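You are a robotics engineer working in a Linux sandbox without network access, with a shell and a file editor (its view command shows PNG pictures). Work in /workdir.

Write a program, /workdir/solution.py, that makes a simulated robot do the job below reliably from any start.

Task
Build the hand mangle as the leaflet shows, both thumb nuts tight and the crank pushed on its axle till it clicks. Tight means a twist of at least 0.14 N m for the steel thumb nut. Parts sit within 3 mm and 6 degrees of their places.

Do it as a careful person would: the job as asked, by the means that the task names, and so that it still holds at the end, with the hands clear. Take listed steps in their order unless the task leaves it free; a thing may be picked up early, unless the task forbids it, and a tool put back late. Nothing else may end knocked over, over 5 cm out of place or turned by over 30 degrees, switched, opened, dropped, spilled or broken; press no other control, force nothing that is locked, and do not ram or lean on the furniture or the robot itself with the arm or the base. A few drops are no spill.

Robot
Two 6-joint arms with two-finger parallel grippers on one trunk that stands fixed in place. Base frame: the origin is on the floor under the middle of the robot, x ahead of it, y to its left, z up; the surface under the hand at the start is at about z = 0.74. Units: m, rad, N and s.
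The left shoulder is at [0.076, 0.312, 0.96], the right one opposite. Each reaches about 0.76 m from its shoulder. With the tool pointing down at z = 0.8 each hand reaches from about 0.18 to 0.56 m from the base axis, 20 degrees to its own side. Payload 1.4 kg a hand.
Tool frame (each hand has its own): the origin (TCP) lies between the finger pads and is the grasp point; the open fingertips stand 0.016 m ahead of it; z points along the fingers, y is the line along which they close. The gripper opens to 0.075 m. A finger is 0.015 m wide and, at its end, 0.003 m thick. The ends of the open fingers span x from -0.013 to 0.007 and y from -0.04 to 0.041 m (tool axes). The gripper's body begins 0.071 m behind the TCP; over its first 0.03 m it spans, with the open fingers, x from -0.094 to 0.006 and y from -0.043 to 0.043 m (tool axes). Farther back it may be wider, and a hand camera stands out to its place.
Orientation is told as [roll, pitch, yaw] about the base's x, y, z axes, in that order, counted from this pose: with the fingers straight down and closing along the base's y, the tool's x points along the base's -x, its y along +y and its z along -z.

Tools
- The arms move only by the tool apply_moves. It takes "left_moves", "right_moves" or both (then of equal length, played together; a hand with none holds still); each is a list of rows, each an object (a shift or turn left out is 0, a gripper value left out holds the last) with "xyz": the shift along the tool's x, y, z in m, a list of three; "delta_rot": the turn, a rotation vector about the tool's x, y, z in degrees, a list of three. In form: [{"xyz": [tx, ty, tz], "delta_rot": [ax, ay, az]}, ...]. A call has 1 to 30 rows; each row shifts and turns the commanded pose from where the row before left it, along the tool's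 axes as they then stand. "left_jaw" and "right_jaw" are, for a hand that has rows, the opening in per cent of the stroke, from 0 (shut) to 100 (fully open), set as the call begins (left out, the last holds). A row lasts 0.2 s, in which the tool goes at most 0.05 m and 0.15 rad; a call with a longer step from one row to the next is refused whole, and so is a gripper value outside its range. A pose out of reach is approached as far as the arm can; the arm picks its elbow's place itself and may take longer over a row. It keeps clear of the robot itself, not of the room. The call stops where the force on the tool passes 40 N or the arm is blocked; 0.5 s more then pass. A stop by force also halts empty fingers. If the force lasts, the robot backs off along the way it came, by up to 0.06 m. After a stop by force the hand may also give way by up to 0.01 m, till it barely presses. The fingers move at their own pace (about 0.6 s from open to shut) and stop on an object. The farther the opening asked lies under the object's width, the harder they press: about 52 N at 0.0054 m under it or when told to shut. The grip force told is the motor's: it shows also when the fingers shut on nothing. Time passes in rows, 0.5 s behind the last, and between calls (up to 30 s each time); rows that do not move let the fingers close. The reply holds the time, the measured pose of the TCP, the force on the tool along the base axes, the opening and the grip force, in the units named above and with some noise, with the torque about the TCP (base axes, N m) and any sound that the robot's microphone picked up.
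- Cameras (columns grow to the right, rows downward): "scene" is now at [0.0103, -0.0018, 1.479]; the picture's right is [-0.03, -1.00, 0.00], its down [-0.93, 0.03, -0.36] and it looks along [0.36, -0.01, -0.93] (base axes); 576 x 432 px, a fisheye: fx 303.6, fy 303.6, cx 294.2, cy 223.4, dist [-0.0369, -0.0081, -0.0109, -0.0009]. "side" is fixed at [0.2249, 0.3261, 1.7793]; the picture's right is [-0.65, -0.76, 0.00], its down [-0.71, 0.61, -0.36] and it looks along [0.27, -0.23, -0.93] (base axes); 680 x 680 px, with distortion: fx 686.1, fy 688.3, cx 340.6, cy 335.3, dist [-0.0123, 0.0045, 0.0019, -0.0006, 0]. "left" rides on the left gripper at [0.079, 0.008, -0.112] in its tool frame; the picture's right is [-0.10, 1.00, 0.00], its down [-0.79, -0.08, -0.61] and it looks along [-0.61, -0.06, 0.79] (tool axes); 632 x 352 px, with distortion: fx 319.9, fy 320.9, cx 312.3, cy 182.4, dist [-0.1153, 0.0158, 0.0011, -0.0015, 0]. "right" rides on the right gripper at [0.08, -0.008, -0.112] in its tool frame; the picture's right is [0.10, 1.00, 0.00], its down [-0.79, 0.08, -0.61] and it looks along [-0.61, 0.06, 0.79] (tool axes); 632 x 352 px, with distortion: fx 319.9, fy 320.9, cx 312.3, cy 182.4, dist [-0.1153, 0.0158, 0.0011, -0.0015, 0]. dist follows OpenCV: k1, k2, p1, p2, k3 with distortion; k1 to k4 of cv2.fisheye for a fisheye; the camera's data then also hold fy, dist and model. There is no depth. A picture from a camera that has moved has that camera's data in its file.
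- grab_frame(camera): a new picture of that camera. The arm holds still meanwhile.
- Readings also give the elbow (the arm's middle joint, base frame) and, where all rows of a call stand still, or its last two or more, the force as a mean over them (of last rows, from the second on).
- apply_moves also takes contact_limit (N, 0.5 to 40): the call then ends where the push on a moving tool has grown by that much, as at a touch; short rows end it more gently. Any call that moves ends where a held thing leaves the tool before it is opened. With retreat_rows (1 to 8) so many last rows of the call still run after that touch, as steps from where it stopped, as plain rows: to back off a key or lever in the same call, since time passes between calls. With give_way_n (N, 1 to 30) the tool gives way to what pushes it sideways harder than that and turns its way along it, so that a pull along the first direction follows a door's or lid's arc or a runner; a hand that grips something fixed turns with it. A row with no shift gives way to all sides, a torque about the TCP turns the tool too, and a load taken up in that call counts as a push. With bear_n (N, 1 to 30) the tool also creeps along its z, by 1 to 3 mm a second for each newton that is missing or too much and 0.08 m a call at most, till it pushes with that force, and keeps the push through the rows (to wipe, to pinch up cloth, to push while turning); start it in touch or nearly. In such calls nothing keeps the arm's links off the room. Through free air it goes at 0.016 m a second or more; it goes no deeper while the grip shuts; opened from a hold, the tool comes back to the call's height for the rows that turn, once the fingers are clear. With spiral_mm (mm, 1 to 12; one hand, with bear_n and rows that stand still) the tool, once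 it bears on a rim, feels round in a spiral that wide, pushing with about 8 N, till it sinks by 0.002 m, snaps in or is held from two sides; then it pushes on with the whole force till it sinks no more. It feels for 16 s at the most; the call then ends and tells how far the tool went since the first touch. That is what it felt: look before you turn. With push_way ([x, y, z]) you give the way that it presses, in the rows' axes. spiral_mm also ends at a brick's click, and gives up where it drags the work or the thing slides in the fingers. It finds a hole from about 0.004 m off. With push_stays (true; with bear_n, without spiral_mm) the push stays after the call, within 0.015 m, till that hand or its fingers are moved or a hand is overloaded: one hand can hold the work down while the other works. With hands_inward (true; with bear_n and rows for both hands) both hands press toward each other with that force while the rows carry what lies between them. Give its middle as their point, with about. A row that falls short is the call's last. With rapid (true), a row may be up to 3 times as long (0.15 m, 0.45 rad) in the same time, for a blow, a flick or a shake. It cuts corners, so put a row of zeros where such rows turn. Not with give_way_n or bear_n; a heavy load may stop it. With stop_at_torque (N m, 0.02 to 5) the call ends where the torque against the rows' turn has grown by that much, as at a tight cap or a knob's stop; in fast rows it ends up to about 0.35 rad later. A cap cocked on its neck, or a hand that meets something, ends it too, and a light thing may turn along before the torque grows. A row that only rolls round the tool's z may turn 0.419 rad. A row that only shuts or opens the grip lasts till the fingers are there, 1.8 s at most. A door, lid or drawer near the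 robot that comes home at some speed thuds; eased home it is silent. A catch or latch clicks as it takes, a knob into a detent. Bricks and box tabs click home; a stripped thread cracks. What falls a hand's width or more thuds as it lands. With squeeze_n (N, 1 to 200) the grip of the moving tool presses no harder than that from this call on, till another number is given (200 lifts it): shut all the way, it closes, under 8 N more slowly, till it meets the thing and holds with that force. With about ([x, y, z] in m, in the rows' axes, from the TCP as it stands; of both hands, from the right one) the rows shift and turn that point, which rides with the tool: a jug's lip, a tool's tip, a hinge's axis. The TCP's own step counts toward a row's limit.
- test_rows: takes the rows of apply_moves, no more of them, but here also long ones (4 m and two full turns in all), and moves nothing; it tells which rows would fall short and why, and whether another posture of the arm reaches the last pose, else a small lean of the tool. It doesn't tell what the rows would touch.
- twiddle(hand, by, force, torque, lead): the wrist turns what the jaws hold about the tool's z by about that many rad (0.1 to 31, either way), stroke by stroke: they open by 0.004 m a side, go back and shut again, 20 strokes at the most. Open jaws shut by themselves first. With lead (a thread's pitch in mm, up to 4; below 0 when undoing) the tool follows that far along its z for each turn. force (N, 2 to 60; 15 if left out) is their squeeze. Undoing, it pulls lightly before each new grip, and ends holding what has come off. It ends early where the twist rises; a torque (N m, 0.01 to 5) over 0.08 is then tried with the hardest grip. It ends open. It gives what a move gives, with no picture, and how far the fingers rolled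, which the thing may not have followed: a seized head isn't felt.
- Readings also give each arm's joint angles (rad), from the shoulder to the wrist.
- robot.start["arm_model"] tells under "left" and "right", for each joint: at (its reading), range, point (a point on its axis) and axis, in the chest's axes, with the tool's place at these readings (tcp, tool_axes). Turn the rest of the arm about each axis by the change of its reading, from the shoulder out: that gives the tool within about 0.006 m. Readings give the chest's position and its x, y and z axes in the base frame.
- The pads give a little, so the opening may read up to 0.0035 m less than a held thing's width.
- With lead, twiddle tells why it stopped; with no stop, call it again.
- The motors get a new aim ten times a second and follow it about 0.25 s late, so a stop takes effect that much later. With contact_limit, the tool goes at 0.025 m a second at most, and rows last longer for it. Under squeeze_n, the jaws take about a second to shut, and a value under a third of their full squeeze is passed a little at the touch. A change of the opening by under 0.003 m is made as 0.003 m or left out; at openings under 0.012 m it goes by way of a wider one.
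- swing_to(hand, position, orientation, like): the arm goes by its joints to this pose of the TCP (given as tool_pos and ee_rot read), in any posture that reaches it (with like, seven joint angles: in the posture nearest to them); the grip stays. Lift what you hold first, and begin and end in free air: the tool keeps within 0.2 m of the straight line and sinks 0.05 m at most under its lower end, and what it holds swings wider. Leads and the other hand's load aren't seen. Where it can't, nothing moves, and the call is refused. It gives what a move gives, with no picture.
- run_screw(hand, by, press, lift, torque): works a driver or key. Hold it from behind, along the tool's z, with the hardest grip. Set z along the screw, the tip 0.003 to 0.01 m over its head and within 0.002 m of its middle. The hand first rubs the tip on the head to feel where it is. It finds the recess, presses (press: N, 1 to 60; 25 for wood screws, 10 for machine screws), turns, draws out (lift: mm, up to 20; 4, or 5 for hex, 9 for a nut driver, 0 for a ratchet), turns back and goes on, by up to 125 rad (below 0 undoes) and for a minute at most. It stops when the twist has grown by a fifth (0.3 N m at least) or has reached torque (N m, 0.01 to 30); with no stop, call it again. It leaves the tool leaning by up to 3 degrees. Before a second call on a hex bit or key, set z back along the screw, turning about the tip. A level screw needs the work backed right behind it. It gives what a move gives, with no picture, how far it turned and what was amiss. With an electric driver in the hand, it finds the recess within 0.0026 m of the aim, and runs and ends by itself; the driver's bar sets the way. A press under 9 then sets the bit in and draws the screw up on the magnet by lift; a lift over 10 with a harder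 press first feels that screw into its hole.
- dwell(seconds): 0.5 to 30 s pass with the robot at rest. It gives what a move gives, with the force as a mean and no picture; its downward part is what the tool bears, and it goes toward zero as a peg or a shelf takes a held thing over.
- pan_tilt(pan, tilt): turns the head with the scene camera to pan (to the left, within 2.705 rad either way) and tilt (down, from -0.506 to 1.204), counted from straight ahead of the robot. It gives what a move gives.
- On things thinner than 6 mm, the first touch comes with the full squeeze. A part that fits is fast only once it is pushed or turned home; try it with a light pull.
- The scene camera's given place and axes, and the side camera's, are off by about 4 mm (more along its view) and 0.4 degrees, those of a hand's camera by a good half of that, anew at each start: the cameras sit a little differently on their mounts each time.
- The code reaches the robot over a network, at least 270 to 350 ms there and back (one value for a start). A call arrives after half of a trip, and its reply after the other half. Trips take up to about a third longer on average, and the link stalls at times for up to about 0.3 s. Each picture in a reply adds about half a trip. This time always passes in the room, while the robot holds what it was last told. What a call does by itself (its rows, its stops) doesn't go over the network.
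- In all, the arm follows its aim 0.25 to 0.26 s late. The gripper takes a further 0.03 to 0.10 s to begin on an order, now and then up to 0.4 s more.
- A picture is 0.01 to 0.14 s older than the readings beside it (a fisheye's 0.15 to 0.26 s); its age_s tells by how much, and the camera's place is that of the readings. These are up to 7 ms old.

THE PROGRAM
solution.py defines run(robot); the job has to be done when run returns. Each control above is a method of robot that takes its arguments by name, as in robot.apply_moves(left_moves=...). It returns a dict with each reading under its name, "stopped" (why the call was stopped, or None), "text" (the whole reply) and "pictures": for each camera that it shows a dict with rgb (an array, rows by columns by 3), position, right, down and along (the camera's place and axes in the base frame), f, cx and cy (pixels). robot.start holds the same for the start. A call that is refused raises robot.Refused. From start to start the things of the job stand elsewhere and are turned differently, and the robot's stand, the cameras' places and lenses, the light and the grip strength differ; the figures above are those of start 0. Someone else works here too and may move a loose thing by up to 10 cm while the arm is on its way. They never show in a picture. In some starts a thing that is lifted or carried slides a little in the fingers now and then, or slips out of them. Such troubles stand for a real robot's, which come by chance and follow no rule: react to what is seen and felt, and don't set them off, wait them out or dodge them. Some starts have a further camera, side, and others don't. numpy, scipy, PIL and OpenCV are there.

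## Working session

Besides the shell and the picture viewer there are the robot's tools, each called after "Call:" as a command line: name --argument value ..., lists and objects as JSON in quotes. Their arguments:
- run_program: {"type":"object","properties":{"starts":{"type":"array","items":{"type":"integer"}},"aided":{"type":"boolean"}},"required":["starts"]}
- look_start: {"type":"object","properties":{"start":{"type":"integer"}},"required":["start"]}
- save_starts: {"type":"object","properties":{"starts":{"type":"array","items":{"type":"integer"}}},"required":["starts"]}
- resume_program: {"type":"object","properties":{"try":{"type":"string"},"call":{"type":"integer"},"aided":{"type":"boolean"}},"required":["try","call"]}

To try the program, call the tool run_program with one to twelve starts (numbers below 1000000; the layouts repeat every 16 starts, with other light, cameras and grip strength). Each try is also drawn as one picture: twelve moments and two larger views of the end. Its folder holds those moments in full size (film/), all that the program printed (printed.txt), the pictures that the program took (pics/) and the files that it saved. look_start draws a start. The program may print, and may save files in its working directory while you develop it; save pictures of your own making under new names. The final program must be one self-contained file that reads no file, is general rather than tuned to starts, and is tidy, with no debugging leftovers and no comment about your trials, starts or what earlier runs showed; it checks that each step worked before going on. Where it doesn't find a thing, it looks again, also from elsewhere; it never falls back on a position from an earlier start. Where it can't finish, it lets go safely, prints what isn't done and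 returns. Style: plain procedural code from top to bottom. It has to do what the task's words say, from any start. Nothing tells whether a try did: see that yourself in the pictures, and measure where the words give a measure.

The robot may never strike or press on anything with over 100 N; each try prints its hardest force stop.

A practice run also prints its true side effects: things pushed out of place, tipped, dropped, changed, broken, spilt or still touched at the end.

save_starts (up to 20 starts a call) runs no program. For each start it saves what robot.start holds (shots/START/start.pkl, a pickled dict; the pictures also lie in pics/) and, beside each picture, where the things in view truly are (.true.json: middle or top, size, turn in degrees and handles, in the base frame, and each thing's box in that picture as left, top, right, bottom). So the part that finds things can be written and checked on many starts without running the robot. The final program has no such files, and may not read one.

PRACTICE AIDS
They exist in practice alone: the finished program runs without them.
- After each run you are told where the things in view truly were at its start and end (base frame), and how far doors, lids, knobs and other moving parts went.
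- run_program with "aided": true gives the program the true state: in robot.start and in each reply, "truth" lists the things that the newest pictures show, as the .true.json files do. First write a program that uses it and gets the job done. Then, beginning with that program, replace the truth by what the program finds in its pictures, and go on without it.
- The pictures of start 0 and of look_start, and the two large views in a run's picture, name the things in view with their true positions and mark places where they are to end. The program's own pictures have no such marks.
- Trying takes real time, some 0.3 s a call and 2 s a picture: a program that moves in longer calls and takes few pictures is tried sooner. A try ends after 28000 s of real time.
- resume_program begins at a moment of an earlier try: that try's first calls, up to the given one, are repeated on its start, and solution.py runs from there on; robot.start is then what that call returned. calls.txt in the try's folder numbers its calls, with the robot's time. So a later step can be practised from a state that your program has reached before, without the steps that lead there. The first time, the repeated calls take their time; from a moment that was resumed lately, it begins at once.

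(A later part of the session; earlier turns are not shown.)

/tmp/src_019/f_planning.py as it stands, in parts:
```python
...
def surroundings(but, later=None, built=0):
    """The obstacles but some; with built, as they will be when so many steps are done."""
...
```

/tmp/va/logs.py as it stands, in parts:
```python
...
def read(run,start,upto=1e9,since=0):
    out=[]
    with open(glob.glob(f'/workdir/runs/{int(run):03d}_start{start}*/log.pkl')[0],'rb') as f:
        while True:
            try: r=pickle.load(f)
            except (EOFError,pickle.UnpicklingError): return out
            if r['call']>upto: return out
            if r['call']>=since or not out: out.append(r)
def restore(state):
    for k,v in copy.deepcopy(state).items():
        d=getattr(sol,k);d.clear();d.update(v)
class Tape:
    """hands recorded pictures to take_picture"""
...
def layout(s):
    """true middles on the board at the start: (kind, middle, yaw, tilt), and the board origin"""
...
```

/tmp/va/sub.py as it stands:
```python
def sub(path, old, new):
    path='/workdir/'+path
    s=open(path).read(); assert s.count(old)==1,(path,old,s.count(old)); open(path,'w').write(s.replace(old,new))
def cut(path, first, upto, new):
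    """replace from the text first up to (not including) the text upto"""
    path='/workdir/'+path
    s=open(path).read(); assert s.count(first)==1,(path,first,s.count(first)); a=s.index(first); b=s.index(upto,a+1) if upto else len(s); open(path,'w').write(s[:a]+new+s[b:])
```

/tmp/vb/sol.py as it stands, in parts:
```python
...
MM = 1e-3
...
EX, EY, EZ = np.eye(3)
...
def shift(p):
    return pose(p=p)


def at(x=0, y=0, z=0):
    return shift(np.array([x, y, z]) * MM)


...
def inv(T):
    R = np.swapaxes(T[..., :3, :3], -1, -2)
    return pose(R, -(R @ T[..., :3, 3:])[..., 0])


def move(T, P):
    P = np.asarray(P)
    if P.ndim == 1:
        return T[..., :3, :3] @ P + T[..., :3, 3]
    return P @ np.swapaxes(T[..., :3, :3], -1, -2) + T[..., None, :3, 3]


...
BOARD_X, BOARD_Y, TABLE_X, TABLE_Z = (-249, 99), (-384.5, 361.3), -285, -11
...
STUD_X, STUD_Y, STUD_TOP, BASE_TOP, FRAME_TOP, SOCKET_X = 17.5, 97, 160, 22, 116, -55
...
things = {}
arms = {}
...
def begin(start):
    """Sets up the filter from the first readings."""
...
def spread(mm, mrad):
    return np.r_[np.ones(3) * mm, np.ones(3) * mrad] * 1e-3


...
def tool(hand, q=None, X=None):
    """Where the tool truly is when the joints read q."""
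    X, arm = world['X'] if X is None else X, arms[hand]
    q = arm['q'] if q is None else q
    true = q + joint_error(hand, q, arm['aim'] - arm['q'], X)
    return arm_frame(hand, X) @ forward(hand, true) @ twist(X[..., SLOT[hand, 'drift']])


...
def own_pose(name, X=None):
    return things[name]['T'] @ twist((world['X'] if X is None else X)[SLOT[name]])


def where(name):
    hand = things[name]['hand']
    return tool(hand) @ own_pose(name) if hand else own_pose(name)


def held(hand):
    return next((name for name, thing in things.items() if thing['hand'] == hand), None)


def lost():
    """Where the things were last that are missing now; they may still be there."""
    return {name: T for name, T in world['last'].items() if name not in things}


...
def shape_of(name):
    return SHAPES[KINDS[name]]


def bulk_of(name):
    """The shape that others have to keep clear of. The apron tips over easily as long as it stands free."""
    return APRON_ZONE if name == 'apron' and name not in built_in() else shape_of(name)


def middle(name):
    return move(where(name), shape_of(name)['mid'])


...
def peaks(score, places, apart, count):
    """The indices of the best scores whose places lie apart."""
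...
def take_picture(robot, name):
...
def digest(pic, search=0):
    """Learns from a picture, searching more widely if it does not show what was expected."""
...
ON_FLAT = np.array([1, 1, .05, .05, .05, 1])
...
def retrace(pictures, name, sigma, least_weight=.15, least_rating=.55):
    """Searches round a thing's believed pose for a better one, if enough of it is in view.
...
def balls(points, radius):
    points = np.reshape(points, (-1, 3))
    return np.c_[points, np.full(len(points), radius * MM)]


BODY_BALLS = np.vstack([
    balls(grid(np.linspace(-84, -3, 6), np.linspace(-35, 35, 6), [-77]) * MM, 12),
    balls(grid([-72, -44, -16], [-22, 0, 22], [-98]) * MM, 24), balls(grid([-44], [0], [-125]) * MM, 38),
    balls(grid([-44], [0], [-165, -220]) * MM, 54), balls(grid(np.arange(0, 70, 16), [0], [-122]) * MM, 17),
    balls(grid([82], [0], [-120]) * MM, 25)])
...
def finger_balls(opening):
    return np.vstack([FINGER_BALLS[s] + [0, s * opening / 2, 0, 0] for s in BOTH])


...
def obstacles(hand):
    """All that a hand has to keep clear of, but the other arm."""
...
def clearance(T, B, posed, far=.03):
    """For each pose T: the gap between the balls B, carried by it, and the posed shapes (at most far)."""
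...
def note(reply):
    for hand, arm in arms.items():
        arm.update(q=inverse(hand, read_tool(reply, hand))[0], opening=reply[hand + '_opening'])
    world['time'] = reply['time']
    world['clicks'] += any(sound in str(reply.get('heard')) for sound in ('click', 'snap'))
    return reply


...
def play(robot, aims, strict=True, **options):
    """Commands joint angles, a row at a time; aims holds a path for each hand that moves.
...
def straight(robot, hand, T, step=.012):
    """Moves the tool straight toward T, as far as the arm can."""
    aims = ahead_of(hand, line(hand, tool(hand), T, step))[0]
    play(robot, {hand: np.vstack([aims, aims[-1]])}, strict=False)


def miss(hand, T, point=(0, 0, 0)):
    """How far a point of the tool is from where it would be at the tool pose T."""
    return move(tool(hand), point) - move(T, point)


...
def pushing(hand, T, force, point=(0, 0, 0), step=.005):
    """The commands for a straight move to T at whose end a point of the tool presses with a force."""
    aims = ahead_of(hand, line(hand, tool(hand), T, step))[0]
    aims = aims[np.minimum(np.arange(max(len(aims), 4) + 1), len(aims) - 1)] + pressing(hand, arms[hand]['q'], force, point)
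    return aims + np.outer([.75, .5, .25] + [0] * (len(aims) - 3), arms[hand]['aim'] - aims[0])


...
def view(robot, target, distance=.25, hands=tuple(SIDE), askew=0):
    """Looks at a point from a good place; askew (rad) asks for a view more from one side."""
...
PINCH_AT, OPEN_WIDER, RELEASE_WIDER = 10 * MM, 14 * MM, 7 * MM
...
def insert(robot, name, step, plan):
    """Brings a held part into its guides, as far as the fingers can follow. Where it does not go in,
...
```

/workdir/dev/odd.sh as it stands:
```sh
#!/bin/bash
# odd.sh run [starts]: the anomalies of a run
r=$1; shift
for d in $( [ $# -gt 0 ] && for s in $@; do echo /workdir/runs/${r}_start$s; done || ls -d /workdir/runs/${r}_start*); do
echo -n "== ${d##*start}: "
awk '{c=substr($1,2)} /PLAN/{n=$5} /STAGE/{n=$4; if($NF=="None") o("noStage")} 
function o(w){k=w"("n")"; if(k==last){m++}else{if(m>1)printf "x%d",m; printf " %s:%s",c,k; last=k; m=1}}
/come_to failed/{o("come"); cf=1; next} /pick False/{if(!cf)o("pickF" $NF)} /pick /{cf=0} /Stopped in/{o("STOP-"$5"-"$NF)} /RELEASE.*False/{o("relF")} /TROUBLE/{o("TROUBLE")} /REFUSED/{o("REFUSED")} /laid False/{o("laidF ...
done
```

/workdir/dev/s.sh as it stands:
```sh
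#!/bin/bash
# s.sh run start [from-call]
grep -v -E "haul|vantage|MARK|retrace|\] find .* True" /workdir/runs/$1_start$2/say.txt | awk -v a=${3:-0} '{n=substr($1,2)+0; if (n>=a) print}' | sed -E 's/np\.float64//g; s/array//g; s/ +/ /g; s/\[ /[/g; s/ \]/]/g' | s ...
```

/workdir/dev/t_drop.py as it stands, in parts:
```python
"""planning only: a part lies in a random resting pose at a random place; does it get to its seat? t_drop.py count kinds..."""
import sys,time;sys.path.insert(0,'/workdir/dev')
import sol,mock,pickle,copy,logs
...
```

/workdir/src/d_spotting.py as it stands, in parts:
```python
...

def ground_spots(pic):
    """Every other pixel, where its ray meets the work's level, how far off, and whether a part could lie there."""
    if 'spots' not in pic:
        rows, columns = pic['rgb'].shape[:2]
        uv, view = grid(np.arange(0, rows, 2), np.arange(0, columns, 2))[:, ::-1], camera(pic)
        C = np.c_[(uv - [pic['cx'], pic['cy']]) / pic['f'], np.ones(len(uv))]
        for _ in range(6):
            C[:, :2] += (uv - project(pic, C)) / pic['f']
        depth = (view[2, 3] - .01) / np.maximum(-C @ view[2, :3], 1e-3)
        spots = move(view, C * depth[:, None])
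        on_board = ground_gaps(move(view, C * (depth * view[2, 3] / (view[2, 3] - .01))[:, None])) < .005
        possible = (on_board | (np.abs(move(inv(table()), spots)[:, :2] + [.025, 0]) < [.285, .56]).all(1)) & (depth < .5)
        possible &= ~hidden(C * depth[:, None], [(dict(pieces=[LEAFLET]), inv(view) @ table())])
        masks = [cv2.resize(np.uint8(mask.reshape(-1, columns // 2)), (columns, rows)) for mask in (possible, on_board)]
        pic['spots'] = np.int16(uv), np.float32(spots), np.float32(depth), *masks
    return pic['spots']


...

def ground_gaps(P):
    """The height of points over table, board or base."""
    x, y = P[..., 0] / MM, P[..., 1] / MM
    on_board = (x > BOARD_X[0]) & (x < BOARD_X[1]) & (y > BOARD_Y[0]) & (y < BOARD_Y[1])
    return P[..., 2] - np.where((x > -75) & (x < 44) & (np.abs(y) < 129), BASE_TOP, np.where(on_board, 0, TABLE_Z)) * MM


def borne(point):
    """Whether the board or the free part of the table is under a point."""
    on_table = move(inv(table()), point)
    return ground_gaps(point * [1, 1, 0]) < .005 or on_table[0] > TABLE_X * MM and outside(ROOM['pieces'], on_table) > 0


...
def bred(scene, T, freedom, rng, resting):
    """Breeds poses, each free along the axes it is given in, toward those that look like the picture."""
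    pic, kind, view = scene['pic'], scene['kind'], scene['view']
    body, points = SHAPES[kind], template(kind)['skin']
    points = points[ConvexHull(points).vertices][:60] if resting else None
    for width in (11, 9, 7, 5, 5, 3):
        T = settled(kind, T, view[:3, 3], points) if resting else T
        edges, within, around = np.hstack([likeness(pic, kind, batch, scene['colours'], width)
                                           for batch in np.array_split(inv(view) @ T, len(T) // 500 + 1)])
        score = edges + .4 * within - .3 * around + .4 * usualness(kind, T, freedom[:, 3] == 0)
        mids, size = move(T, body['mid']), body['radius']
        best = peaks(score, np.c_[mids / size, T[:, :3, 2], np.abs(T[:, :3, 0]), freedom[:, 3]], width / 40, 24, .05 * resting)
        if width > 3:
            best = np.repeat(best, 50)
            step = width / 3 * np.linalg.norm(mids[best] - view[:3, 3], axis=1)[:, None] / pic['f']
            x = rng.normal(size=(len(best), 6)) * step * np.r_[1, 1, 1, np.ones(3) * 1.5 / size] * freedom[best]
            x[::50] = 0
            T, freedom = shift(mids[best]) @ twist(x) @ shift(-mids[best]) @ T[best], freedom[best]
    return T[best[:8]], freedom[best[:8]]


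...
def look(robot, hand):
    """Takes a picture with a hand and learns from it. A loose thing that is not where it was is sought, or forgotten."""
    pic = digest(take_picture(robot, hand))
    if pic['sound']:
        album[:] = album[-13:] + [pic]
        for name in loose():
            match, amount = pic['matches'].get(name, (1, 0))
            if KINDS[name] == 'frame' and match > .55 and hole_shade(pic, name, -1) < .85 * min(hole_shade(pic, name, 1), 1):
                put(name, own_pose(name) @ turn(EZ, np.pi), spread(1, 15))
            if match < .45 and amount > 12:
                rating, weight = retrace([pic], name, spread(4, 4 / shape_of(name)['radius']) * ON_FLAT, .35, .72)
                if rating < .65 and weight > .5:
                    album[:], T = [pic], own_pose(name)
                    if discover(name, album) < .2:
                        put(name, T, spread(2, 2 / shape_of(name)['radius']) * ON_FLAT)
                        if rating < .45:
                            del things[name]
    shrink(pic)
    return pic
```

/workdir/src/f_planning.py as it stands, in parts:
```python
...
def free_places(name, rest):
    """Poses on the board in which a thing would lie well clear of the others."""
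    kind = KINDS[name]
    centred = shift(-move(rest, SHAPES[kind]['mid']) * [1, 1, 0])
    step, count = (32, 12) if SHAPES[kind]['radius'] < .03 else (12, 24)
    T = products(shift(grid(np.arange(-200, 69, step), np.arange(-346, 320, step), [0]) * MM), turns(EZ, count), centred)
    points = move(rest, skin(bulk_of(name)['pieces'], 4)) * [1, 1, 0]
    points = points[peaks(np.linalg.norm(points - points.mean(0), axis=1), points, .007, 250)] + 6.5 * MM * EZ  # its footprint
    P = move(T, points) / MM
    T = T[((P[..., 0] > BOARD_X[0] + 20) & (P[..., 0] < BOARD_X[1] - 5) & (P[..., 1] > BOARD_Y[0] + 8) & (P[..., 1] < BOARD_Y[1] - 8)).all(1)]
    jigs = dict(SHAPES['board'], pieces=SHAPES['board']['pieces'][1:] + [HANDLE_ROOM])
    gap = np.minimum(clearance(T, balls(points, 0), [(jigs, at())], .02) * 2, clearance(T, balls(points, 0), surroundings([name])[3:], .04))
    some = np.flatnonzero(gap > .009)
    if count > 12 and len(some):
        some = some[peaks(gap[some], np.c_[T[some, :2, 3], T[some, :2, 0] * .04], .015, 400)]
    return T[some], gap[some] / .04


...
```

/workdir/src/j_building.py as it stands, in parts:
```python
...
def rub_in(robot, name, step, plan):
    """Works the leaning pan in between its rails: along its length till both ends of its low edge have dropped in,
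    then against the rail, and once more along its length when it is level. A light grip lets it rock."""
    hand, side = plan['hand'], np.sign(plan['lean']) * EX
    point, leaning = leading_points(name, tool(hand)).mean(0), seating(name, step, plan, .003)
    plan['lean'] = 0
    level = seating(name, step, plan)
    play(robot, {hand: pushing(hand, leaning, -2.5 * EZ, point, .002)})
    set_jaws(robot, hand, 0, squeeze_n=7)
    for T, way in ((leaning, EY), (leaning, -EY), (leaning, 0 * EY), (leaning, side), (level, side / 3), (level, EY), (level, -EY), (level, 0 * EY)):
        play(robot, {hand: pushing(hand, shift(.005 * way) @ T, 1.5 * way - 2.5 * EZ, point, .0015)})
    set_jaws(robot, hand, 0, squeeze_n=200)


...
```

```bash
cd /workdir; cat dev/sub.py; python3 - <<'E'
import sys;sys.path.insert(0,'/workdir/dev')
from sub import *
sub('src/d_spotting.py',"""        best = peaks(score, np.c_[mids / size, T[:, :3, 2], np.abs(T[:, :3, 0]), freedom[:, 3]], width / 40, 24, .05 * resting)
""","""        places = np.c_[mids / size, T[:, :3, 2], np.abs(T[:, :3, 0]), freedom[:, 3]]
        best = peaks(score, places, width / 40, 32, .015 if width > 3 else .05) if resting else peaks(score, places, width / 40, 24)
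""")
E
for s in 48 49 50 51 52 53 54 55 56 57 58; do grep -h -E "rubbed|RELEASE pan" runs/019_start$s/say.txt | cut -c1-150; done; cd dev; timeout 500 python3 t_end.py 019 49 50 51 52 53 54 55 56 57 58 2>&1 | cut -c1-260 | head -60
```

```text
def sub(path, old, new):
    path='/workdir/'+path
    s=open(path).read(); assert s.count(old)==1,(path,old,s.count(old)); open(path,'w').write(s.replace(old,new))
def cut(path, first, upto, new):
    """replace from the text first up to (not including) the text upto"""
    path='/workdir/'+path
    s=open(path).read(); assert s.count(first)==1,(path,first,s.count(first)); a=s.index(first); b=s.index(upto,a+1) if upto else len(s); open(path,'w').write(s[:a]+new+s[b:])
[161 403s]  rubbed in -2.4 [-0.  -5.3 -2.4] 5.5
[172 429s]  RELEASE pan True 0.9 true [-0.1  0.9 31. ] yaw 84.0 tilt 0 est-true [ 0.8 -0.9 -0.1]
[180 438s]  rubbed in -3.3 [-1.1 -2.6 -3.3] 3.0
[185 442s]  RELEASE pan True 1.6 true [ 0.2 -2.1 31. ] yaw 83.0 tilt 0 est-true [0.6 2.2 0. ]
[261 718s]  rubbed in -2.0 [-0.1 -0.6 -2. ] 0.7
[266 723s]  RELEASE pan True 2.1 true [ 0.2 -2.1 31. ] yaw 83.0 tilt 0 est-true [-0.8  1.3  0.2]
[143 358s]  rubbed in -3.2 [-1.1 -2.  -3.2] 2.4
[148 362s]  RELEASE pan True 1.8 true [-0.8 -2.2 31. ] yaw -97.0 tilt 0 est-true [ 0.1  1.6 -0.1]
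[160 384s]  rubbed in -1.4 [-0.6  0.7 -1.4] 0.9
[170 409s]  RELEASE pan True 2.3 true [-0.9 -1.2 31. ] yaw -96.0 tilt 0 est-true [ 0.  -0.2 -0.2]
[285 749s]  rubbed in -2.5 [-1.2 -1.4 -2.5] 1.9
[290 754s]  RELEASE pan True 1.7 true [-0.9 -1.2 31. ] yaw 84.0 tilt 0 est-true [ 1.3 -0.4 -0.4]
[212 601s]  rubbed in -4.0 [-1.5 -4.5 -4. ] 4.9
[217 606s]  RELEASE pan True 0.9 true [-0.9 -1.2 31. ] yaw -96.0 tilt 0 est-true [1.1 0.5 0.3]
[166 414s]  rubbed in -2.6 [-1.4 -3.4 -2.6] 3.7
[171 419s]  RELEASE pan True 0.8 true [-0.7 -0.9 31. ] yaw 83.0 tilt 0 est-true [1.  0.3 0. ]
[190 464s]  rubbed in 8.3 [0.4 1.9 8.3] 2.0
[216 519s]  rubbed in -1.5 [-0.7 -1.7 -1.5] 1.9
[221 524s]  RELEASE pan True 0.8 true [-0.9  1.1 31. ] yaw -97.0 tilt 0 est-true [ 0.7 -0.7 -0.1]
[202 495s]  rubbed in -3.7 [-0.4 -0.  -3.7] 0.5
[214 523s]  RELEASE pan True 1.7 true [-0.1  0.9 31. ] yaw 84.0 tilt 0 est-true [-0.8 -1.  -0.5]
[348 929s]  rubbed in -3.7 [-1.4 -2.2 -3.7] 2.7
[353 934s]  RELEASE pan True 1.7 true [-0.7 -0.9 31. ] yaw 83.0 tilt 0 est-true [-0.2  0.6 -0.7]
49 upper_roller [-1.  2. -0.] t90 | upper_bearing1 [-0.  1. -1.] t3 | upper_bearing-1 [ 0. -0. -0.] t3 | buffer1 [1. 1. 1.] t3 | buffer-1 [ 0. -0. -1.] t3 | bar [1. 1. 0.] t3 | crank [ 1. -2. -0.] t90
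50 pan [ 1. -1.  0.] t0 | upper_roller [ 0.  2. -0.] t90 | buffer1 [ 1.  1. -1.] t2 | crank [ 1. -2. -0.] t90
51 upper_roller [ 1.  2. -0.] t90 | upper_bearing1 [-1.  1. -0.] t3 | buffer-1 [ 0. -0.  0.] t180 | crank [ 3. -3. -0.] t90
52 pan [-0. -3.  0.] t0 | upper_roller [-1.  2. -0.] t90 | bar [ 2. -0.  1.] t1 | crank [ 0. -3. -0.] t90
53 pan [-1. -3.  0.] t0 | upper_roller [-0.  2. -0.] t90 | crank [ 2. -3. -0.] t90
54 pan [-1. -2.  0.] t0 | upper_roller [-0.  2. -0.] t90 | buffer1 [-1.  1.  0.] t3 | buffer-1 [ 0. -0.  0.] t3 | bar [-1.  0.  0.] t3 | crank [ 1. -3. -0.] t90
55 upper_roller [-0.  2. -0.] t90 | crank [ 1. -4. -0.] t90
56 upper_roller [ 1.  2. -0.] t90 | upper_bearing1 [-0.  1. -0.] t3 | upper_bearing-1 [-0. -0. -0.] t3 | buffer1 [-1.  1.  1.] t0 | crank [ 1. -3. -0.] t90
57 upper_roller [ 0.  2. -0.] t90 | upper_bearing1 [-0.  1. -0.] t3 | buffer1 [-1.  1. -1.] t3 | buffer-1 [-1.  0.  1.] t3 | bar [ 1. -1.  0.] t3 | crank [ 2. -3. -0.] t90
58 pan [ 0. -2.  0.] t0 | upper_bearing1 [-0.  0. -0.] t3 | buffer1 [-1.  0.  1.] t179 | crank [ 2. -3. -0.] t90
```

```bash
cd /workdir; dev/odd.sh 019; dev/s.sh 019 53 195 | head -24; dev/s.sh 019 57 66 | head -8; dev/s.sh 019 58 118 | head -30
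```

```text
== 48:  510:!line_up-one(buffer_2) 612:findF(buffer_2)x3 835:!find-course(buffer_2) 939:findF(buffer_2) end 2694s]
== 49:  193:!pick-one(frame_1) 202:come(frame_1) 634:!wind-one(nut_1) 695:lined6(nut_2) end 2398s]
== 50:  71:noStage(pan) end 2458s]
== 51:  225:!come_to-back(lB1)x2 435:!try_step-one(buffer_1) 618:lined5(nut_2) end 2130s]
== 52:  597:!wind-one(nut_1) end 2159s]
== 53:  132:come(nut_2) 149:come(buffer_1) 219:!line_up-reach(pan) 227:!lay_down-down(pan) 396:!try_step-one(lB2) 522:!try_step-one(uB2) 692:!try_step-in(uB1) 738:lined9(uB1) 766:!come_to-course(buffer_2) 836:come(nut_1)x2 end 2893s]
== 54:  266:!line_up-reach(frame_2) 285:!pick-one(frame_2) 294:come(frame_2) 565:lined4(uB1) 669:come(nut_1) end 2672s]
== 55:  end 2306s]
== 56:  559:!try_step-one(uB1) 1003:relF(crank) 1006:come(crank) end 2667s]
== 57:  80:!lay_down-down(uB2) 694:lined5(nut_1) end 2475s]
== 58:  135:!lay_down-down(buffer_1) 171:!lay_down-down(buffer_2)x4 266:come(buffer_1) 646:!line_up-back(buffer_1) 845:lined7(nut_2) 898:lined3(nut_1) end 2961s]
== 59:  90:!lay_down-one(lB2) 191:findF(lB2) 198:!lay_down-one(nut_2) 297:noStage(nut_2) 306:!pick-one(buffer_1) 343:!lay_down-down(buffer_1) 473:findF(buffer_1)x2 end 1702s]
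[197 525s] DRAG True 8.67058783457974 [428.6 28.6 751.7 -0. 0. -104.5] [429. 27.1 751.]
[198 525s] PLAN 0 pan right score 0.55/0.56 w 56 drop 0.0 lean 10 10
[205 545s] pick True o 55.2
[219 581s] Stopped in line_up out of reach
[221 590s] putting pan [-116. -22. 0.] [0. 0. 1.]
[227 615s] Stopped in lay_down does not come down
[229 618s] putting pan [59.3 -360.9 0.2] [-0. -0. 1.]
[237 642s] laid [59.6 -359.8 9.2] true [63.8 -358.4 9.] yaw -5.0 tilt 0 e [-4.2 -1.4 0.2]
[237 642s] freed
[237 642s] PLAN 0 pan right score 0.19/0.55 w 56 drop 0.0 lean 2 0
[237 642s] STAGE pan [59.6 -359.8 9.2] up [-0. -0. 1.] ('right', 5.7, ([4., -346., 0.]), ([0., 0., 1.]), 2, 0)
[243 661s] pick True o 55.4
[251 674s] laid [4.5 -346. 9.] true [13. -343.6 9.] yaw -5.0 tilt 0 e [-8.5 -2.4 -0.]
[251 674s] PLAN 0 pan right score 0.19/0.55 w 56 drop 0.0 lean 0 0
[257 688s] pick True o 55.2
[274 727s] lined [-0.5 0.6 10.7] 0.9 [0.71, 0.72] true [-3.1 0.6 43.] yaw 85.0 tilt 4 e [0.4 0.1 -1.3]
[285 749s] rubbed in -2.5 [-1.2 -1.4 -2.5] 1.9
[285 749s] sink -2.5 [-1.2 -1.4 -2.5] 1.9
[290 754s] RELEASE pan True 1.7 true [-0.9 -1.2 31.] yaw 84.0 tilt 0 e [1.3 -0.4 -0.4]
[290 754s] PLAN 1 frame_1 left score 1.26/1.29 w 16 drop 0.0 lean 20 20
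[297 780s] pick True o 15.5
[307 802s] lined [0.1 -0.1 146.8] 0.2 [0.9, 0.83] true [-1.2 97.3 216.] yaw -96.0 tilt 0 e [1.4 -0.5 -0.2]
[316 821s] sink 1.5 [-1.1 0.8 0.5] 1.4
[321 826s] RELEASE frame_1 True 0.7 true [-1.3 98.3 69.] yaw -96.0 tilt 0 e [0.6 -1.3 -0.1]
[75 195s] pick True o 25.1
[80 210s] Stopped in lay_down does not come down
[82 213s] putting upper_bearing_2 [-200. 166. 0.] [0. 0. 1.]
[91 231s] laid [-200. 162.1 13.9] true [-199. 162. 14.] yaw 147.0 tilt 0 e [-1. 0.1 -0.1]
[91 231s] freed
[91 231s] STAGE nut_2 [-267.6 -373.5 -2.] up [0. 0. 1.] ('right', 6.5, ([-136., -154., 0.]), ([0., 0., 1.]), 10, 10)
[99 259s] pick True o 23.2
[108 275s] laid [-137.1 -154.8 8.5] true [-137. -155. 8.] yaw 164.0 tilt 0 e [-0.1 0.2 0.5]
[124 332s] laid [-138. -155.1 8.5] true [-138. -155. 8.] yaw -101.0 tilt 0 e [-0. -0.1 0.5]
[124 332s] STAGE buffer_1 [-270.4 29.2 -2.6] up [0. 0. 1.] ('right', 6.7, ([-72., -186., 0.]), ([0., 0., 1.]), 10, 10)
[130 353s] pick True o 17.1
[135 365s] Stopped in lay_down does not come down
[137 368s] putting buffer_1 [-72. -186. 0.] [0. 0. 1.]
[145 386s] laid [-69.3 -180.5 8.] true [-76. -176. 9.] yaw -167.0 tilt 98 e [6.7 -4.5 -1.]
[145 386s] freed
[145 386s] STAGE buffer_2 [-264.3 -91.7 -0.5] up [0.1 -1. 0.1] ('right', 5.6, ([-208. , -314. , 10.1]), ([-1., 0., 0.]), 9, 0)
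[151 407s] pick True o 17.4
[159 422s] laid [-200.2 -315.6 10.1] true [-199. -315. 9.] yaw 93.0 tilt 82 e [-1.2 -0.6 1.1]
[159 422s] STAGE buffer_2 [-200.2 -315.6 10.1] up [-1. -0. -0.] ('right', 5.8, ([24., -186., 0.]), ([0., 0., 1.]), 20, 50)
[167 448s] pick True o 17.1
[171 461s] Stopped in lay_down does not come down
[173 464s] putting buffer_2 [24. -178. 10.1] [1. -0. -0.]
[177 476s] Stopped in lay_down does not come down
[179 480s] putting buffer_2 [-44. -352.9 10.1] [1. -0. -0.]
[188 499s] laid [-36.2 -345.7 10.1] true [-37. -347. 13.] yaw 150.0 tilt 82 e [0.8 1.3 -2.9]
[188 499s] freed
[188 499s] STAGE buffer_2 [-36.2 -345.7 10.1] up [1. 0. -0.1] ('right', 6.3, ([-72., -346., 0.]), ([0., 0., 1.]), 26, 50)
[196 528s] pick True o 16.5
[201 543s] Stopped in lay_down does not come down
[203 546s] putting buffer_2 [-72. -354. 10.1] [-1. 0. 0.]
[207 558s] Stopped in lay_down does not come down
[209 561s] putting buffer_2 [-72. -306. 10.1] [-1. 0. 0.]
[218 580s] laid [-72.5 -303.4 8.5] true [-72. -303. 8.] yaw 158.0 tilt 0 e [-0.5 -0.4 0.5]
[218 580s] freed
[228 608s] STAGE apron [-18.3 -208.1 13.] up [-0.9 0. 0.3] ('left', 4.5, ([-127.6, 148.6, 44.4]), ([0. , 0.9, 0.5]), 44, 55)
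[236 649s] pick True o 9.3
[246 671s] laid [-141.1 170.8 57.2] true [-140. 169. 56.] yaw 119.0 tilt 60 e [-1.1 1.8 1.2]
[246 671s] STAGE apron [-141.1 170.8 57.2] up [0. 0.9 0.5] ('left', 6.1, ([-116., 86., 0.]), ([0., 0., 1.]), 52, 10)
```

```bash
cd /workdir/dev; cat > /tmp/ld.py <<'E'
import sys;sys.path.insert(0,'/workdir/dev')
import logs,sol
from sol import *
np.set_printoptions(precision=1,suppress=True,linewidth=200)
for s,calls in ((58,(135,171,177,201,207)),(57,(80,)),(59,(343,)),(53,(227,))):
    t,o=logs.layout(s)
    L=logs.read('019',s,max(calls)+1,min(calls)-6);begin(L[0]['reply'])
    for c in calls:
        for r in L:
            if c-5<=r['call']<=c:
                if r['kind']=='picture':
                    logs.restore(r['state']);hand=r['camera'];name=held(hand)
                    if name:
                        m=middle(name);tr=min(r['reply']['truth'],key=lambda x:np.linalg.norm(np.array(x['centre'])-o-m))
                        print(s,r['call'],'pic',name,m*1e3,'true',(np.array(tr['centre'])-o)*1e3,tr['tilt'],'in tool',move(own_pose(name),shape_of(name)['mid'])*1e3)
                elif r['kind']=='move' and r['call']>=c-1:
                    note(r['reply'])
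                    for h,a in r['aims'].items(): arms[h]['aim']=a
                    print('   ',r['call'],'tip',move(tool(hand),PINCH_AT*EZ)*1e3,'mid',middle(name)*1e3 if name else '','low %.1f'%(move(where(name),shape_of(name)['V'])[:,2].min()*1e3),'fingers %.1f'%(move(tool(hand),finger_balls(arms[hand]['opening'])[:,:3])[:,2].min()*1e3),'body %.1f'%(clearance(tool(hand),BODY_BALLS,obstacles(hand))*1e3),'lag',(arms[hand]['q']-arms[hand]['aim'])*1e3,'F',r['reply'][hand+'_contact_force'])
E
timeout 400 python3 /tmp/ld.py
```

```text
58 133 pic buffer_1 [ -68.1 -188.4   46.8] true [ -67. -188.   47.] 1 in tool [-1.2 -0.  12.9]
    134 tip [ -69.5 -187.3   29.4] mid [ -68.9 -187.6   26.4] low 18.3 fingers 23.0 body 30.0 lag [ -4.6 -34.1 -16.6  23.   -5.6  -8.6] F [0.3, 0.4, 3.4]
    135 tip [ -70.8 -175.7   19.8] mid [ -70.2 -176.    16.8] low 8.5 fingers 13.1 body 19.1 lag [  1.7 -55.3 -18.   24.6 -15.   11.7] F [-1.1, 1.0, 7.2]
58 169 pic buffer_2 [  22.5 -181.9   47.8] true [  23. -182.   47.] 157 in tool [-1.7  0.   8.2]
    170 tip [  28.2 -183.6   25.6] mid [  27.9 -183.5   28. ] low 17.6 fingers 16.6 body -16.1 lag [ -0.5 -32.3  -7.1   6.1 -10.7  -8.3] F [0.0, -0.3, 2.5]
    171 tip [  34.  -178.3   21.6] mid [  33.6 -178.2   24. ] low 13.7 fingers 12.3 body -23.7 lag [  3.4 -49.8 -11.8 -30.2  13.1  -9.6] F [-1.9, 0.0, 5.7]
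58 175 pic buffer_2 [  24.3 -185.1   43.9] true [  24. -185.   42.] 87 in tool [-1.7 -0.   8.3]
    176 tip [  24.3 -180.5   35.6] mid [  24.3 -182.7   36.6] low 26.5 fingers 28.6 body 30.0 lag [  1.6 -42.2 -24.6  53.  -18.6  -8.4] F [-4.0, -0.2, 6.6]
    177 tip [  27.2 -178.2   33.2] mid [  27.1 -180.4   34.2] low 24.0 fingers 26.0 body 28.8 lag [  0.5 -81.7 -31.6  70.6 -60.2  -3.4] F [-1.8, -0.2, 12.0]
58 199 pic buffer_2 [ -72.1 -342.3   38.2] true [ -74. -342.   37.] 9 in tool [-5.6  0.  16.4]
    200 tip [ -96.6 -348.1   27.7] mid [ -88.1 -348.3   26.6] low 16.2 fingers 18.1 body 11.8 lag [ -4.9 -22.2  -6.7   6.7  -8.   -7.2] F [-1.7, 0.6, 3.0]
    201 tip [ -94.1 -347.8   25.8] mid [ -85.7 -348.    24.8] low 14.4 fingers 16.2 body 8.1 lag [ -7.  -56.5  -7.1  16.8  12.5  12.5] F [-7.8, -0.2, 13.2]
58 205 pic buffer_2 [ -73.6 -344.9   44.7] true [ -73. -342.   63.] 99 in tool [-14.6   0.5  30.9]
    206 tip [ -71.3 -344.6   50.8] mid [ -70.7 -346.7   25.4] low 15.3 fingers 41.9 body 4.2 lag [ -0.9 -30.1  -3.7  14.2  -7.1  -5.8] F [0.3, -1.1, 1.8]
    207 tip [ -69.9 -346.4   48.3] mid [ -69.5 -348.6   23. ] low 12.9 fingers 39.5 body 1.2 lag [  2.3 -54.2   5.3  43.1  22.  -11.3] F [-3.4, -1.9, 7.6]
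57 78 pic upper_bearing_2 [-136.1  130.    46.9] true [-138.  132.   45.] 15 in tool [0.1 0.  7.6]
    79 tip [-130.   136.7   28.8] mid [-131.9  136.7   30.2] low 16.1 fingers 19.7 body 23.8 lag [ -6.4 -27.4 -11.2  20.1 -16.8 -11.6] F [0.3, -0.7, 0.7]
    80 tip [-132.6  134.    18.8] mid [-134.6  134.    20.2] low 5.9 fingers 10.0 body 11.5 lag [ -0.4 -39.6  -5.7   7.4  15.9 -12.4] F [-0.9, -1.9, 4.2]
59 341 pic buffer_1 [-105.3  180.6   45.7] true [-105.  180.   45.] 167 in tool [-7.9  0.   6.1]
    342 tip [-117.9  164.4   14.6] mid [-115.6  164.5   23.1] low 12.5 fingers 5.7 body -20.2 lag [ -5.7 -19.1  -6.6  14.4 -13.7  -7.6] F [-0.4, -0.7, 0.3]
    343 tip [-119.6  169.9    9.6] mid [-117.4  169.9   18.1] low 7.6 fingers 0.7 body -26.7 lag [ -3.3 -31.1  -5.1   7.9  11.8   8.4] F [0.2, 0.7, 0.9]
53 225 pic pan [-119.9  -21.7   39.7] true [-192.    6.    0.] 0 in tool [-43.3   0.7  14.6]
    226 tip [-120.1  -72.4   18.2] mid [-117.9  -28.9   18.6] low -25.7 fingers 8.9 body 30.0 lag [ -0.1 -40.5 -20.3  61.5 -12.3  -3.6] F [-1.9, 0.1, 7.9]
    227 tip [-119.5  -71.7   15.3] mid [-117.3  -28.2   15.8] low -28.7 fingers 5.9 body 30.0 lag [  6.  -85.4 -34.2 110.3 -11.5  18.5] F [-1.2, -1.8, 19.4]
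```

```bash
cd /workdir; grep -v -E "haul|vantage|MARK|retrace" runs/019_start58/say.txt | head -24 | cut -c1-190; grep -n "find apron" runs/019_start*/say.txt | cut -c1-190
```

```text
[32 62s] find pan True [  20.3 -367.1    7.9] true [  20. -367.    9.] yaw 35.0 tilt 0 est-true [ 0.3 -0.1 -1.1]
[32 62s] find apron True [   0.1 -255.1   27.6] true [   0. -255.   28.] yaw 0.0 tilt 0 est-true [ 0.1 -0.1 -0.4]
[32 62s] find crank True [-138.8 -240.1   12. ] true [-137. -240.   12.] yaw -90.0 tilt 90 est-true [-1.8 -0.1  0. ]
[32 62s] find upper_bearing_1 True [-244.8  117.1   14.1] true [-244.  117.   14.] yaw 3.0 tilt 0 est-true [-0.8  0.1  0.1]
[32 62s] find upper_bearing_2 True [-246.2 -165.8   14.8] true [-246. -165.   14.] yaw 6.0 tilt 0 est-true [-0.2 -0.8  0.8]
[32 62s] find lower_bearing_1 True [-110.7  -27.8   10.4] true [-110.  -27.    9.] yaw 6.0 tilt 0 est-true [-0.7 -0.8  1.4]
[32 62s] find lower_bearing_2 True [-236.4  308.2    9.8] true [-235.  308.    9.] yaw 13.0 tilt 0 est-true [-1.4  0.2  0.8]
[32 62s] find nut_1 True [-151.2 -349.3    7.5] true [-151. -349.    8.] yaw 18.0 tilt 0 est-true [-0.2 -0.3 -0.5]
[34 95s] find nut_2 True [-263.1 -285.3   -0.3] true [-263. -286.    0.] yaw 52.0 tilt 45 est-true [-0.1  0.7 -0.3]
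[34 95s] find buffer_1 True [-271.6   28.5   -1.8] true [-270.   29.   -3.] yaw 142.0 tilt 0 est-true [-1.6 -0.5  1.2]
[34 95s] find buffer_2 True [-267.3  -91.3   -0.4] true [-265.  -91.   -2.] yaw 97.0 tilt 82 est-true [-2.3 -0.3  1.6]
[34 95s] STAGE pan [  20.5 -367.3    7.9] up [ 0. -0.  1.] ('right', 6.4, array([  -8., -346.,    0.]), array([0., 0., 1.]), 10, 10)
[42 136s]  pick True o 55.5
[51 149s]  laid [ -10.7 -346.7    9. ] true [  -8. -346.    9.] yaw 0.0 tilt 0 est-true [-2.7 -0.7  0. ]
[51 149s] STAGE apron [  -0.  -255.3   27.6] up [0. 0. 1.] ('right', 6.9, array([   4., -178.,    0.]), array([0., 0., 1.]), 10, 10)
[57 173s]  pick True o 39.3
[66 187s]  laid [   3.4 -180.2   27.9] true [ -27. -180.   28.] yaw 0.0 tilt 0 est-true [30.4 -0.2 -0.1]
[66 187s] STAGE upper_bearing_1 [-245.3  117.2   14.1] up [ 0. -0.  1.] ('left', 6.8, array([-200.,  166.,    0.]), array([0., 0., 1.]), 20, 20)
[73 211s]  pick True o 25.2
[81 225s]  laid [-200.6  166.    13.9] true [-200.  166.   14.] yaw 60.0 tilt 0 est-true [-0.6 -0.  -0.1]
[81 225s] STAGE upper_bearing_2 [-246.9 -165.1   14.4] up [-0.  0.  1.] ('left', 6.5, array([-104.,  198.,    0.]), array([0., 0., 1.]), 20, 20)
[87 242s]  pick True o 25.2
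[95 258s]  laid [-103.8  198.9   13.9] true [-104.  199.   14.] yaw 31.0 tilt 0 est-true [ 0.2 -0.1 -0.1]
[95 258s] STAGE nut_2 [-263.7 -286.3   -0.2] up [-0.6  0.4  0.7] ('right', 6.0, array([-197. , -308.8,    4.2]), array([-0.7,  0. ,  0.7]), 14, 5)
runs/019_start48/say.txt:2:[33 62s] find apron True [   0.2 -255.    27.6] true [   0. -255.   28.] yaw 0.0 tilt 0 est-true [ 0.2  0.  -0.4]
runs/019_start49/say.txt:2:[32 63s] find apron True [  -2.9 -203.    27.7] true [  -3. -203.   28.] yaw 163.0 tilt 0 est-true [ 0.1 -0.  -0.3]
runs/019_start50/say.txt:2:[31 61s] find apron True [   0.2 -255.    27.5] true [   0. -255.   28.] yaw 0.0 tilt 0 est-true [ 0.2  0.  -0.5]
runs/019_start51/say.txt:3:[31 60s] find apron True [  97.9 -312.6   27.8] true [  97. -312.   28.] yaw 41.0 tilt 0 est-true [ 0.9 -0.6 -0.2]
runs/019_start52/say.txt:2:[33 63s] find apron True [  79.6 -236.    28.1] true [  79. -236.   28.] yaw 89.0 tilt 0 est-true [0.6 0.  0.1]
runs/019_start53/say.txt:2:[34 81s] find apron True [   0.2 -255.    27.6] true [   0. -255.   28.] yaw 0.0 tilt 0 est-true [ 0.2 -0.  -0.4]
runs/019_start54/say.txt:2:[29 60s] find apron True [  -7.9 -210.    27.6] true [  -8. -210.   28.] yaw -9.0 tilt 0 est-true [ 0.1 -0.  -0.4]
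runs/019_start55/say.txt:2:[32 64s] find apron True [   0.6 -255.    27.4] true [   0. -255.   28.] yaw 0.0 tilt 0 est-true [ 0.6  0.  -0.6]
runs/019_start56/say.txt:3:[32 62s] find apron True [  29.3 -195.    27.6] true [  29. -195.   28.] yaw -23.0 tilt 0 est-true [ 0.3 -0.  -0.4]
runs/019_start57/say.txt:2:[34 62s] find apron True [  -0.3 -255.6   28. ] true [   0. -255.   28.] yaw 0.0 tilt 0 est-true [-0.3 -0.6 -0. ]
runs/019_start58/say.txt:2:[32 62s] find apron True [   0.1 -255.1   27.6] true [   0. -255.   28.] yaw 0.0 tilt 0 est-true [ 0.1 -0.1 -0.4]
runs/019_start58/say.txt:79:[228 608s] find apron True [ -18.3 -208.1   13. ] true [ -19. -208.   13.] yaw -1.0 tilt 72 est-true [ 0.7 -0.1 -0. ]
runs/019_start59/say.txt:2:[33 64s] find apron True [   0.3 -255.2   27.6] true [   0. -255.   28.] yaw 0.0 tilt 0 est-true [ 0.3 -0.2 -0.4]
```

```bash
cd /workdir/dev; cat > /tmp/ap.py <<'E'
import sys,time;sys.path.insert(0,'/workdir/dev')
import logs,sol
from sol import *
np.set_printoptions(precision=1,suppress=True,linewidth=200)
s=58;t,o=logs.layout(s)
L=logs.read('019',s,230,50);begin(L[0]['reply'])
for r in L:
    if r['kind']=='picture' and r['camera']!='scene':
        logs.restore(r['state'])
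        tr=[x for x in r['reply']['truth'] if x['name']=='feed apron']
        if not tr: continue
        if 'apron' not in things: print(r['call'],'lost',(np.array(tr[0]['centre'])-o)*1e3,tr[0]['tilt']);continue
        pic=digest(take_picture(logs.Tape(r),r['camera']))
        print(r['call'],r['camera'],middle('apron')*1e3,(np.array(tr[0]['centre'])-o)*1e3,tr[0]['tilt'],pic['matches'].get('apron'),end=' ')
        if r['call'] in(66,100,108):
            t0=time.time();print(retrace([pic],'apron',spread(12,40)*ON_FLAT,.35,.72),middle('apron')*1e3,time.time()-t0,end='')
            cv2.imwrite('/workdir/v/a.png',np.uint8(pic['rgb'])[...,::-1]) if r['call']==66 else 0
        print()
E
timeout 400 python3 /tmp/ap.py
```

```text
51 right [  -0.  -255.3   27.6] [   0. -255.   28.] 0 (np.float64(0.7637095863793626), np.float64(43.5)) 
54 right [  -0.1 -255.4   27.7] [ -30. -256.   28.] 0 (np.float64(0.4594365076225075), np.float64(37.0)) 
60 right [   4.6 -177.6   62.8] [ -25. -178.   63.] 1 (np.float64(0.6918334115885233), np.float64(34.5)) 
66 right [   3.4 -180.2   27.9] [ -27. -180.   28.] 0 (np.float64(0.46767765664440203), np.float64(36.0)) (np.float64(0.8237404605699301), np.float64(0.3319521184247398)) [ -21.3 -180.2   28. ] 0.5032339096069336
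70 left [   3.2 -180.2   27.9] [ -27. -180.   28.] 0 (np.float64(0.4411394422262858), np.float64(33.02392872628895)) 
75 left [   3.3 -180.3   27.8] [ -27. -180.   28.] 0 (np.float64(0.5083378158788058), np.float64(4.039694537903542)) 
81 left [   3.3 -180.3   27.8] [ -27. -180.   28.] 0 None 
84 left [   3.4 -180.3   27.8] [ -27. -180.   28.] 0 (np.float64(0.17966032445319738), np.float64(32.0)) 
89 left [   3.4 -180.3   27.8] [ -27. -180.   28.] 0 None 
95 left [   3.4 -180.3   27.8] [ -27. -180.   28.] 0 None 
99 right [   3.4 -180.3   27.8] [ -27. -180.   28.] 0 None 
104 right [   3.4 -180.3   27.8] [ -27. -180.   28.] 0 None 
110 right [   3.5 -180.3   27.8] [ -27. -180.   28.] 0 None 
113 right [   3.5 -180.3   27.8] [ -27. -180.   28.] 0 None 
118 right [   3.3 -180.3   27.7] [ -27. -180.   28.] 0 (np.float64(0.4125562917845417), np.float64(65.25)) 
124 right [   3.3 -180.3   27.7] [ -19. -209.   17.] 61 (np.float64(0.12568181312108068), np.float64(60.25)) 
127 lost [ -19. -209.   17.] 61
133 lost [ -19. -209.   17.] 61
139 lost [ -20. -209.   17.] 61
145 lost [ -19. -209.   17.] 61
148 lost [ -19. -209.   17.] 61
153 lost [ -19. -209.   17.] 61
159 lost [ -19. -209.   17.] 61
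162 lost [ -19. -209.   17.] 61
169 lost [ -19. -209.   17.] 62
175 lost [ -19. -209.   17.] 62
182 lost [ -18. -208.   17.] 62
188 lost [ -18. -208.   17.] 62
191 lost [ -18. -208.   17.] 62
199 lost [ -18. -207.   17.] 63
205 lost [ -18. -207.   17.] 63
212 lost [ -19. -208.   13.] 72
218 lost [ -19. -208.   13.] 72
222 lost [ -19. -208.   13.] 72
224 lost [ -19. -208.   13.] 72
226 lost [ -19. -208.   13.] 72
228 lost [ -19. -208.   13.] 72
```

```bash
cd /workdir; python3 - <<'E'
import sys;sys.path.insert(0,'/workdir/dev')
from sub import *
sub('src/d_spotting.py','''def ground_spots(pic):
    """Every other pixel, where its ray meets the work's level, how far off, and whether a part could lie there."""
''','''def shelves():
    """The level tops of parts on which a small thing may come to lie: the pose of each, and its half sizes."""
    poses = {name: own_pose(name) for name in ('apron', 'bar') if name in things and not things[name]['hand']}
    return [(T @ shift(shape_of(name)['V'].max(0) * EZ), shape_of(name)['V'].max(0)[:2]) for name, T in poses.items() if T[2, 2] > .98]


def ground_spots(pic):
    """Every other pixel, where its ray meets the work's level, how far off, and whether a part could lie there."""
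''')
sub('src/d_spotting.py','''        masks = [cv2.resize(''','''        for T, half in shelves():
            nearer = depth * (view[2, 3] - T[2, 3] - .008) / (view[2, 3] - .01)
            over = (np.abs(move(inv(T) @ view, C * nearer[:, None])[:, :2]) < half + .008).all(1) & (nearer > 0)
            spots[over], depth[over], possible[over] = move(view, C * nearer[:, None])[over], nearer[over], True
        masks = [cv2.resize(''')
cut('src/d_spotting.py','def ground_gaps(P):','def borne(','''def ground_gaps(P):
    """The height of points over table, board, base or shelf."""
    x, y = P[..., 0] / MM, P[..., 1] / MM
    on_board = (x > BOARD_X[0]) & (x < BOARD_X[1]) & (y > BOARD_Y[0]) & (y < BOARD_Y[1])
    gaps = P[..., 2] - np.where((x > -75) & (x < 44) & (np.abs(y) < 129), BASE_TOP, np.where(on_board, 0, TABLE_Z)) * MM
    for T, half in shelves():
        local = (P - T[:3, 3]) @ T[:3, :3]
        gaps = np.where((np.abs(local[..., :2]) < half).all(-1) & (local[..., 2] > -.015), local[..., 2], gaps)
    return gaps


''')
sub('src/d_spotting.py','''            if match < .45 and amount > 12:
                rating, weight = retrace([pic], name, spread(4, 4 / shape_of(name)['radius']) * ON_FLAT, .35, .72)
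''','''            long = shape_of(name)['radius'] > .06  # shifted along its length, such a thing still matches fairly well
            if match < .45 + .15 * long and amount > 12:
                rating, weight = retrace([pic], name, spread(4 + 12 * long, 4 / shape_of(name)['radius']) * ON_FLAT, .3, .72)
''')
sub('src/f_planning.py','''    gap = np.minimum(clearance(T, balls(points, 0), [(jigs, at())], .02) * 2, clearance(T, balls(points, 0), surroundings([name])[3:], .04))
''','''    others = surroundings([name])[3:] + [(bulk_of(other), last) for other, last in lost().items()]
    gap = np.minimum(clearance(T, balls(points, 0), [(jigs, at())], .02) * 2, clearance(T, balls(points, 0), others, .04))
''')
sub('src/f_planning.py','''    return T[some], gap[some] / .04
''','''    return T[some], gap[some] / .04 - np.maximum(-.17 - T[some, 0, 3], 0) / .06  # what drops near the edge may fall off
''')
sub('src/j_building.py','''    for T, way in ((leaning, EY), (leaning, -EY), (leaning, 0 * EY), (leaning, side), (level, side / 3), (level, EY), (level, -EY), (level, 0 * EY)):
        play(robot, {hand: pushing(hand, shift(.005 * way) @ T, 1.5 * way - 2.5 * EZ, point, .0015)})
''','''    for T, way in ((leaning, EY), (leaning, -EY), (leaning, 0 * EY), (leaning, side), (level, side / 3), (level, EY), (level, -EY)):
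        before = tool(hand)
        play(robot, {hand: pushing(hand, shift(.005 * way) @ T, 1.5 * way - 2.5 * EZ, point, .0015)})
    straight(robot, hand, shift(-miss(hand, before, point) / 2 + .002 * EZ) @ tool(hand), .001)
''')
sub('src/j_building.py','''    then against the rail, and once more along its length when it is level. A light grip lets it rock."""''','''    then against the rail, and, level, to both ends of its play and back to the middle. A light grip lets it rock."""''')
E
./mk dev/harness.py dev/x_second.py; cd dev; python3 - <<'E'
import sys;sys.path.insert(0,'/workdir/dev')
import logs,numpy as np
L=logs.read('019','48',520,509)
for r in L:
    if r['kind']=='picture':
        print(r['call'],r['camera'],[(x['centre'],x['tilt']) for x in r['reply'].get('truth',[]) if x['name'] in('rubber buffer','feed apron')])
E
cd ..; dev/s.sh 019 48 495 | head; grep DRAG runs/019_start48/say.txt
```

```text
3049 solution.py
516 right [([0.43, 0.126, 0.879], 1), ([0.408, -0.154, 0.815], 180), ([0.409, -0.149, 0.779], 0)]
518 right [([0.43, 0.126, 0.879], 1), ([0.408, -0.154, 0.815], 180), ([0.409, -0.149, 0.779], 0)]
520 right [([0.43, 0.126, 0.879], 1), ([0.408, -0.154, 0.815], 180), ([0.409, -0.149, 0.779], 0)]
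[499 1169s] pick True o 18.7
[510 1195s] STOPPED apply_moves stopped in row 11 (right hand): the held thing left the tool
[510 1195s] Stopped in line_up stopped in row 11 (right hand): the held thing left the tool
[511 1197s] freed
[516 1206s] fell in buffer_2 False None
[612 1525s] find buffer_2 False False None
[615 1533s] fell in buffer_2 False None
[713 1868s] find buffer_2 False False None
[716 1876s] fell in buffer_2 False None
[811 2197s] find buffer_2 False False None
[132 336s] DRAG True 5.411141120243804 [ 424.7   29.9  749.3   -0.     0.  -101.4] [422.   28.1 751. ]
[975 2684s] DRAG True 14.070043234835547 [577.8  66.3 749.6  -0.   -0.  -17.6] [576.1  65.7 751. ]
```

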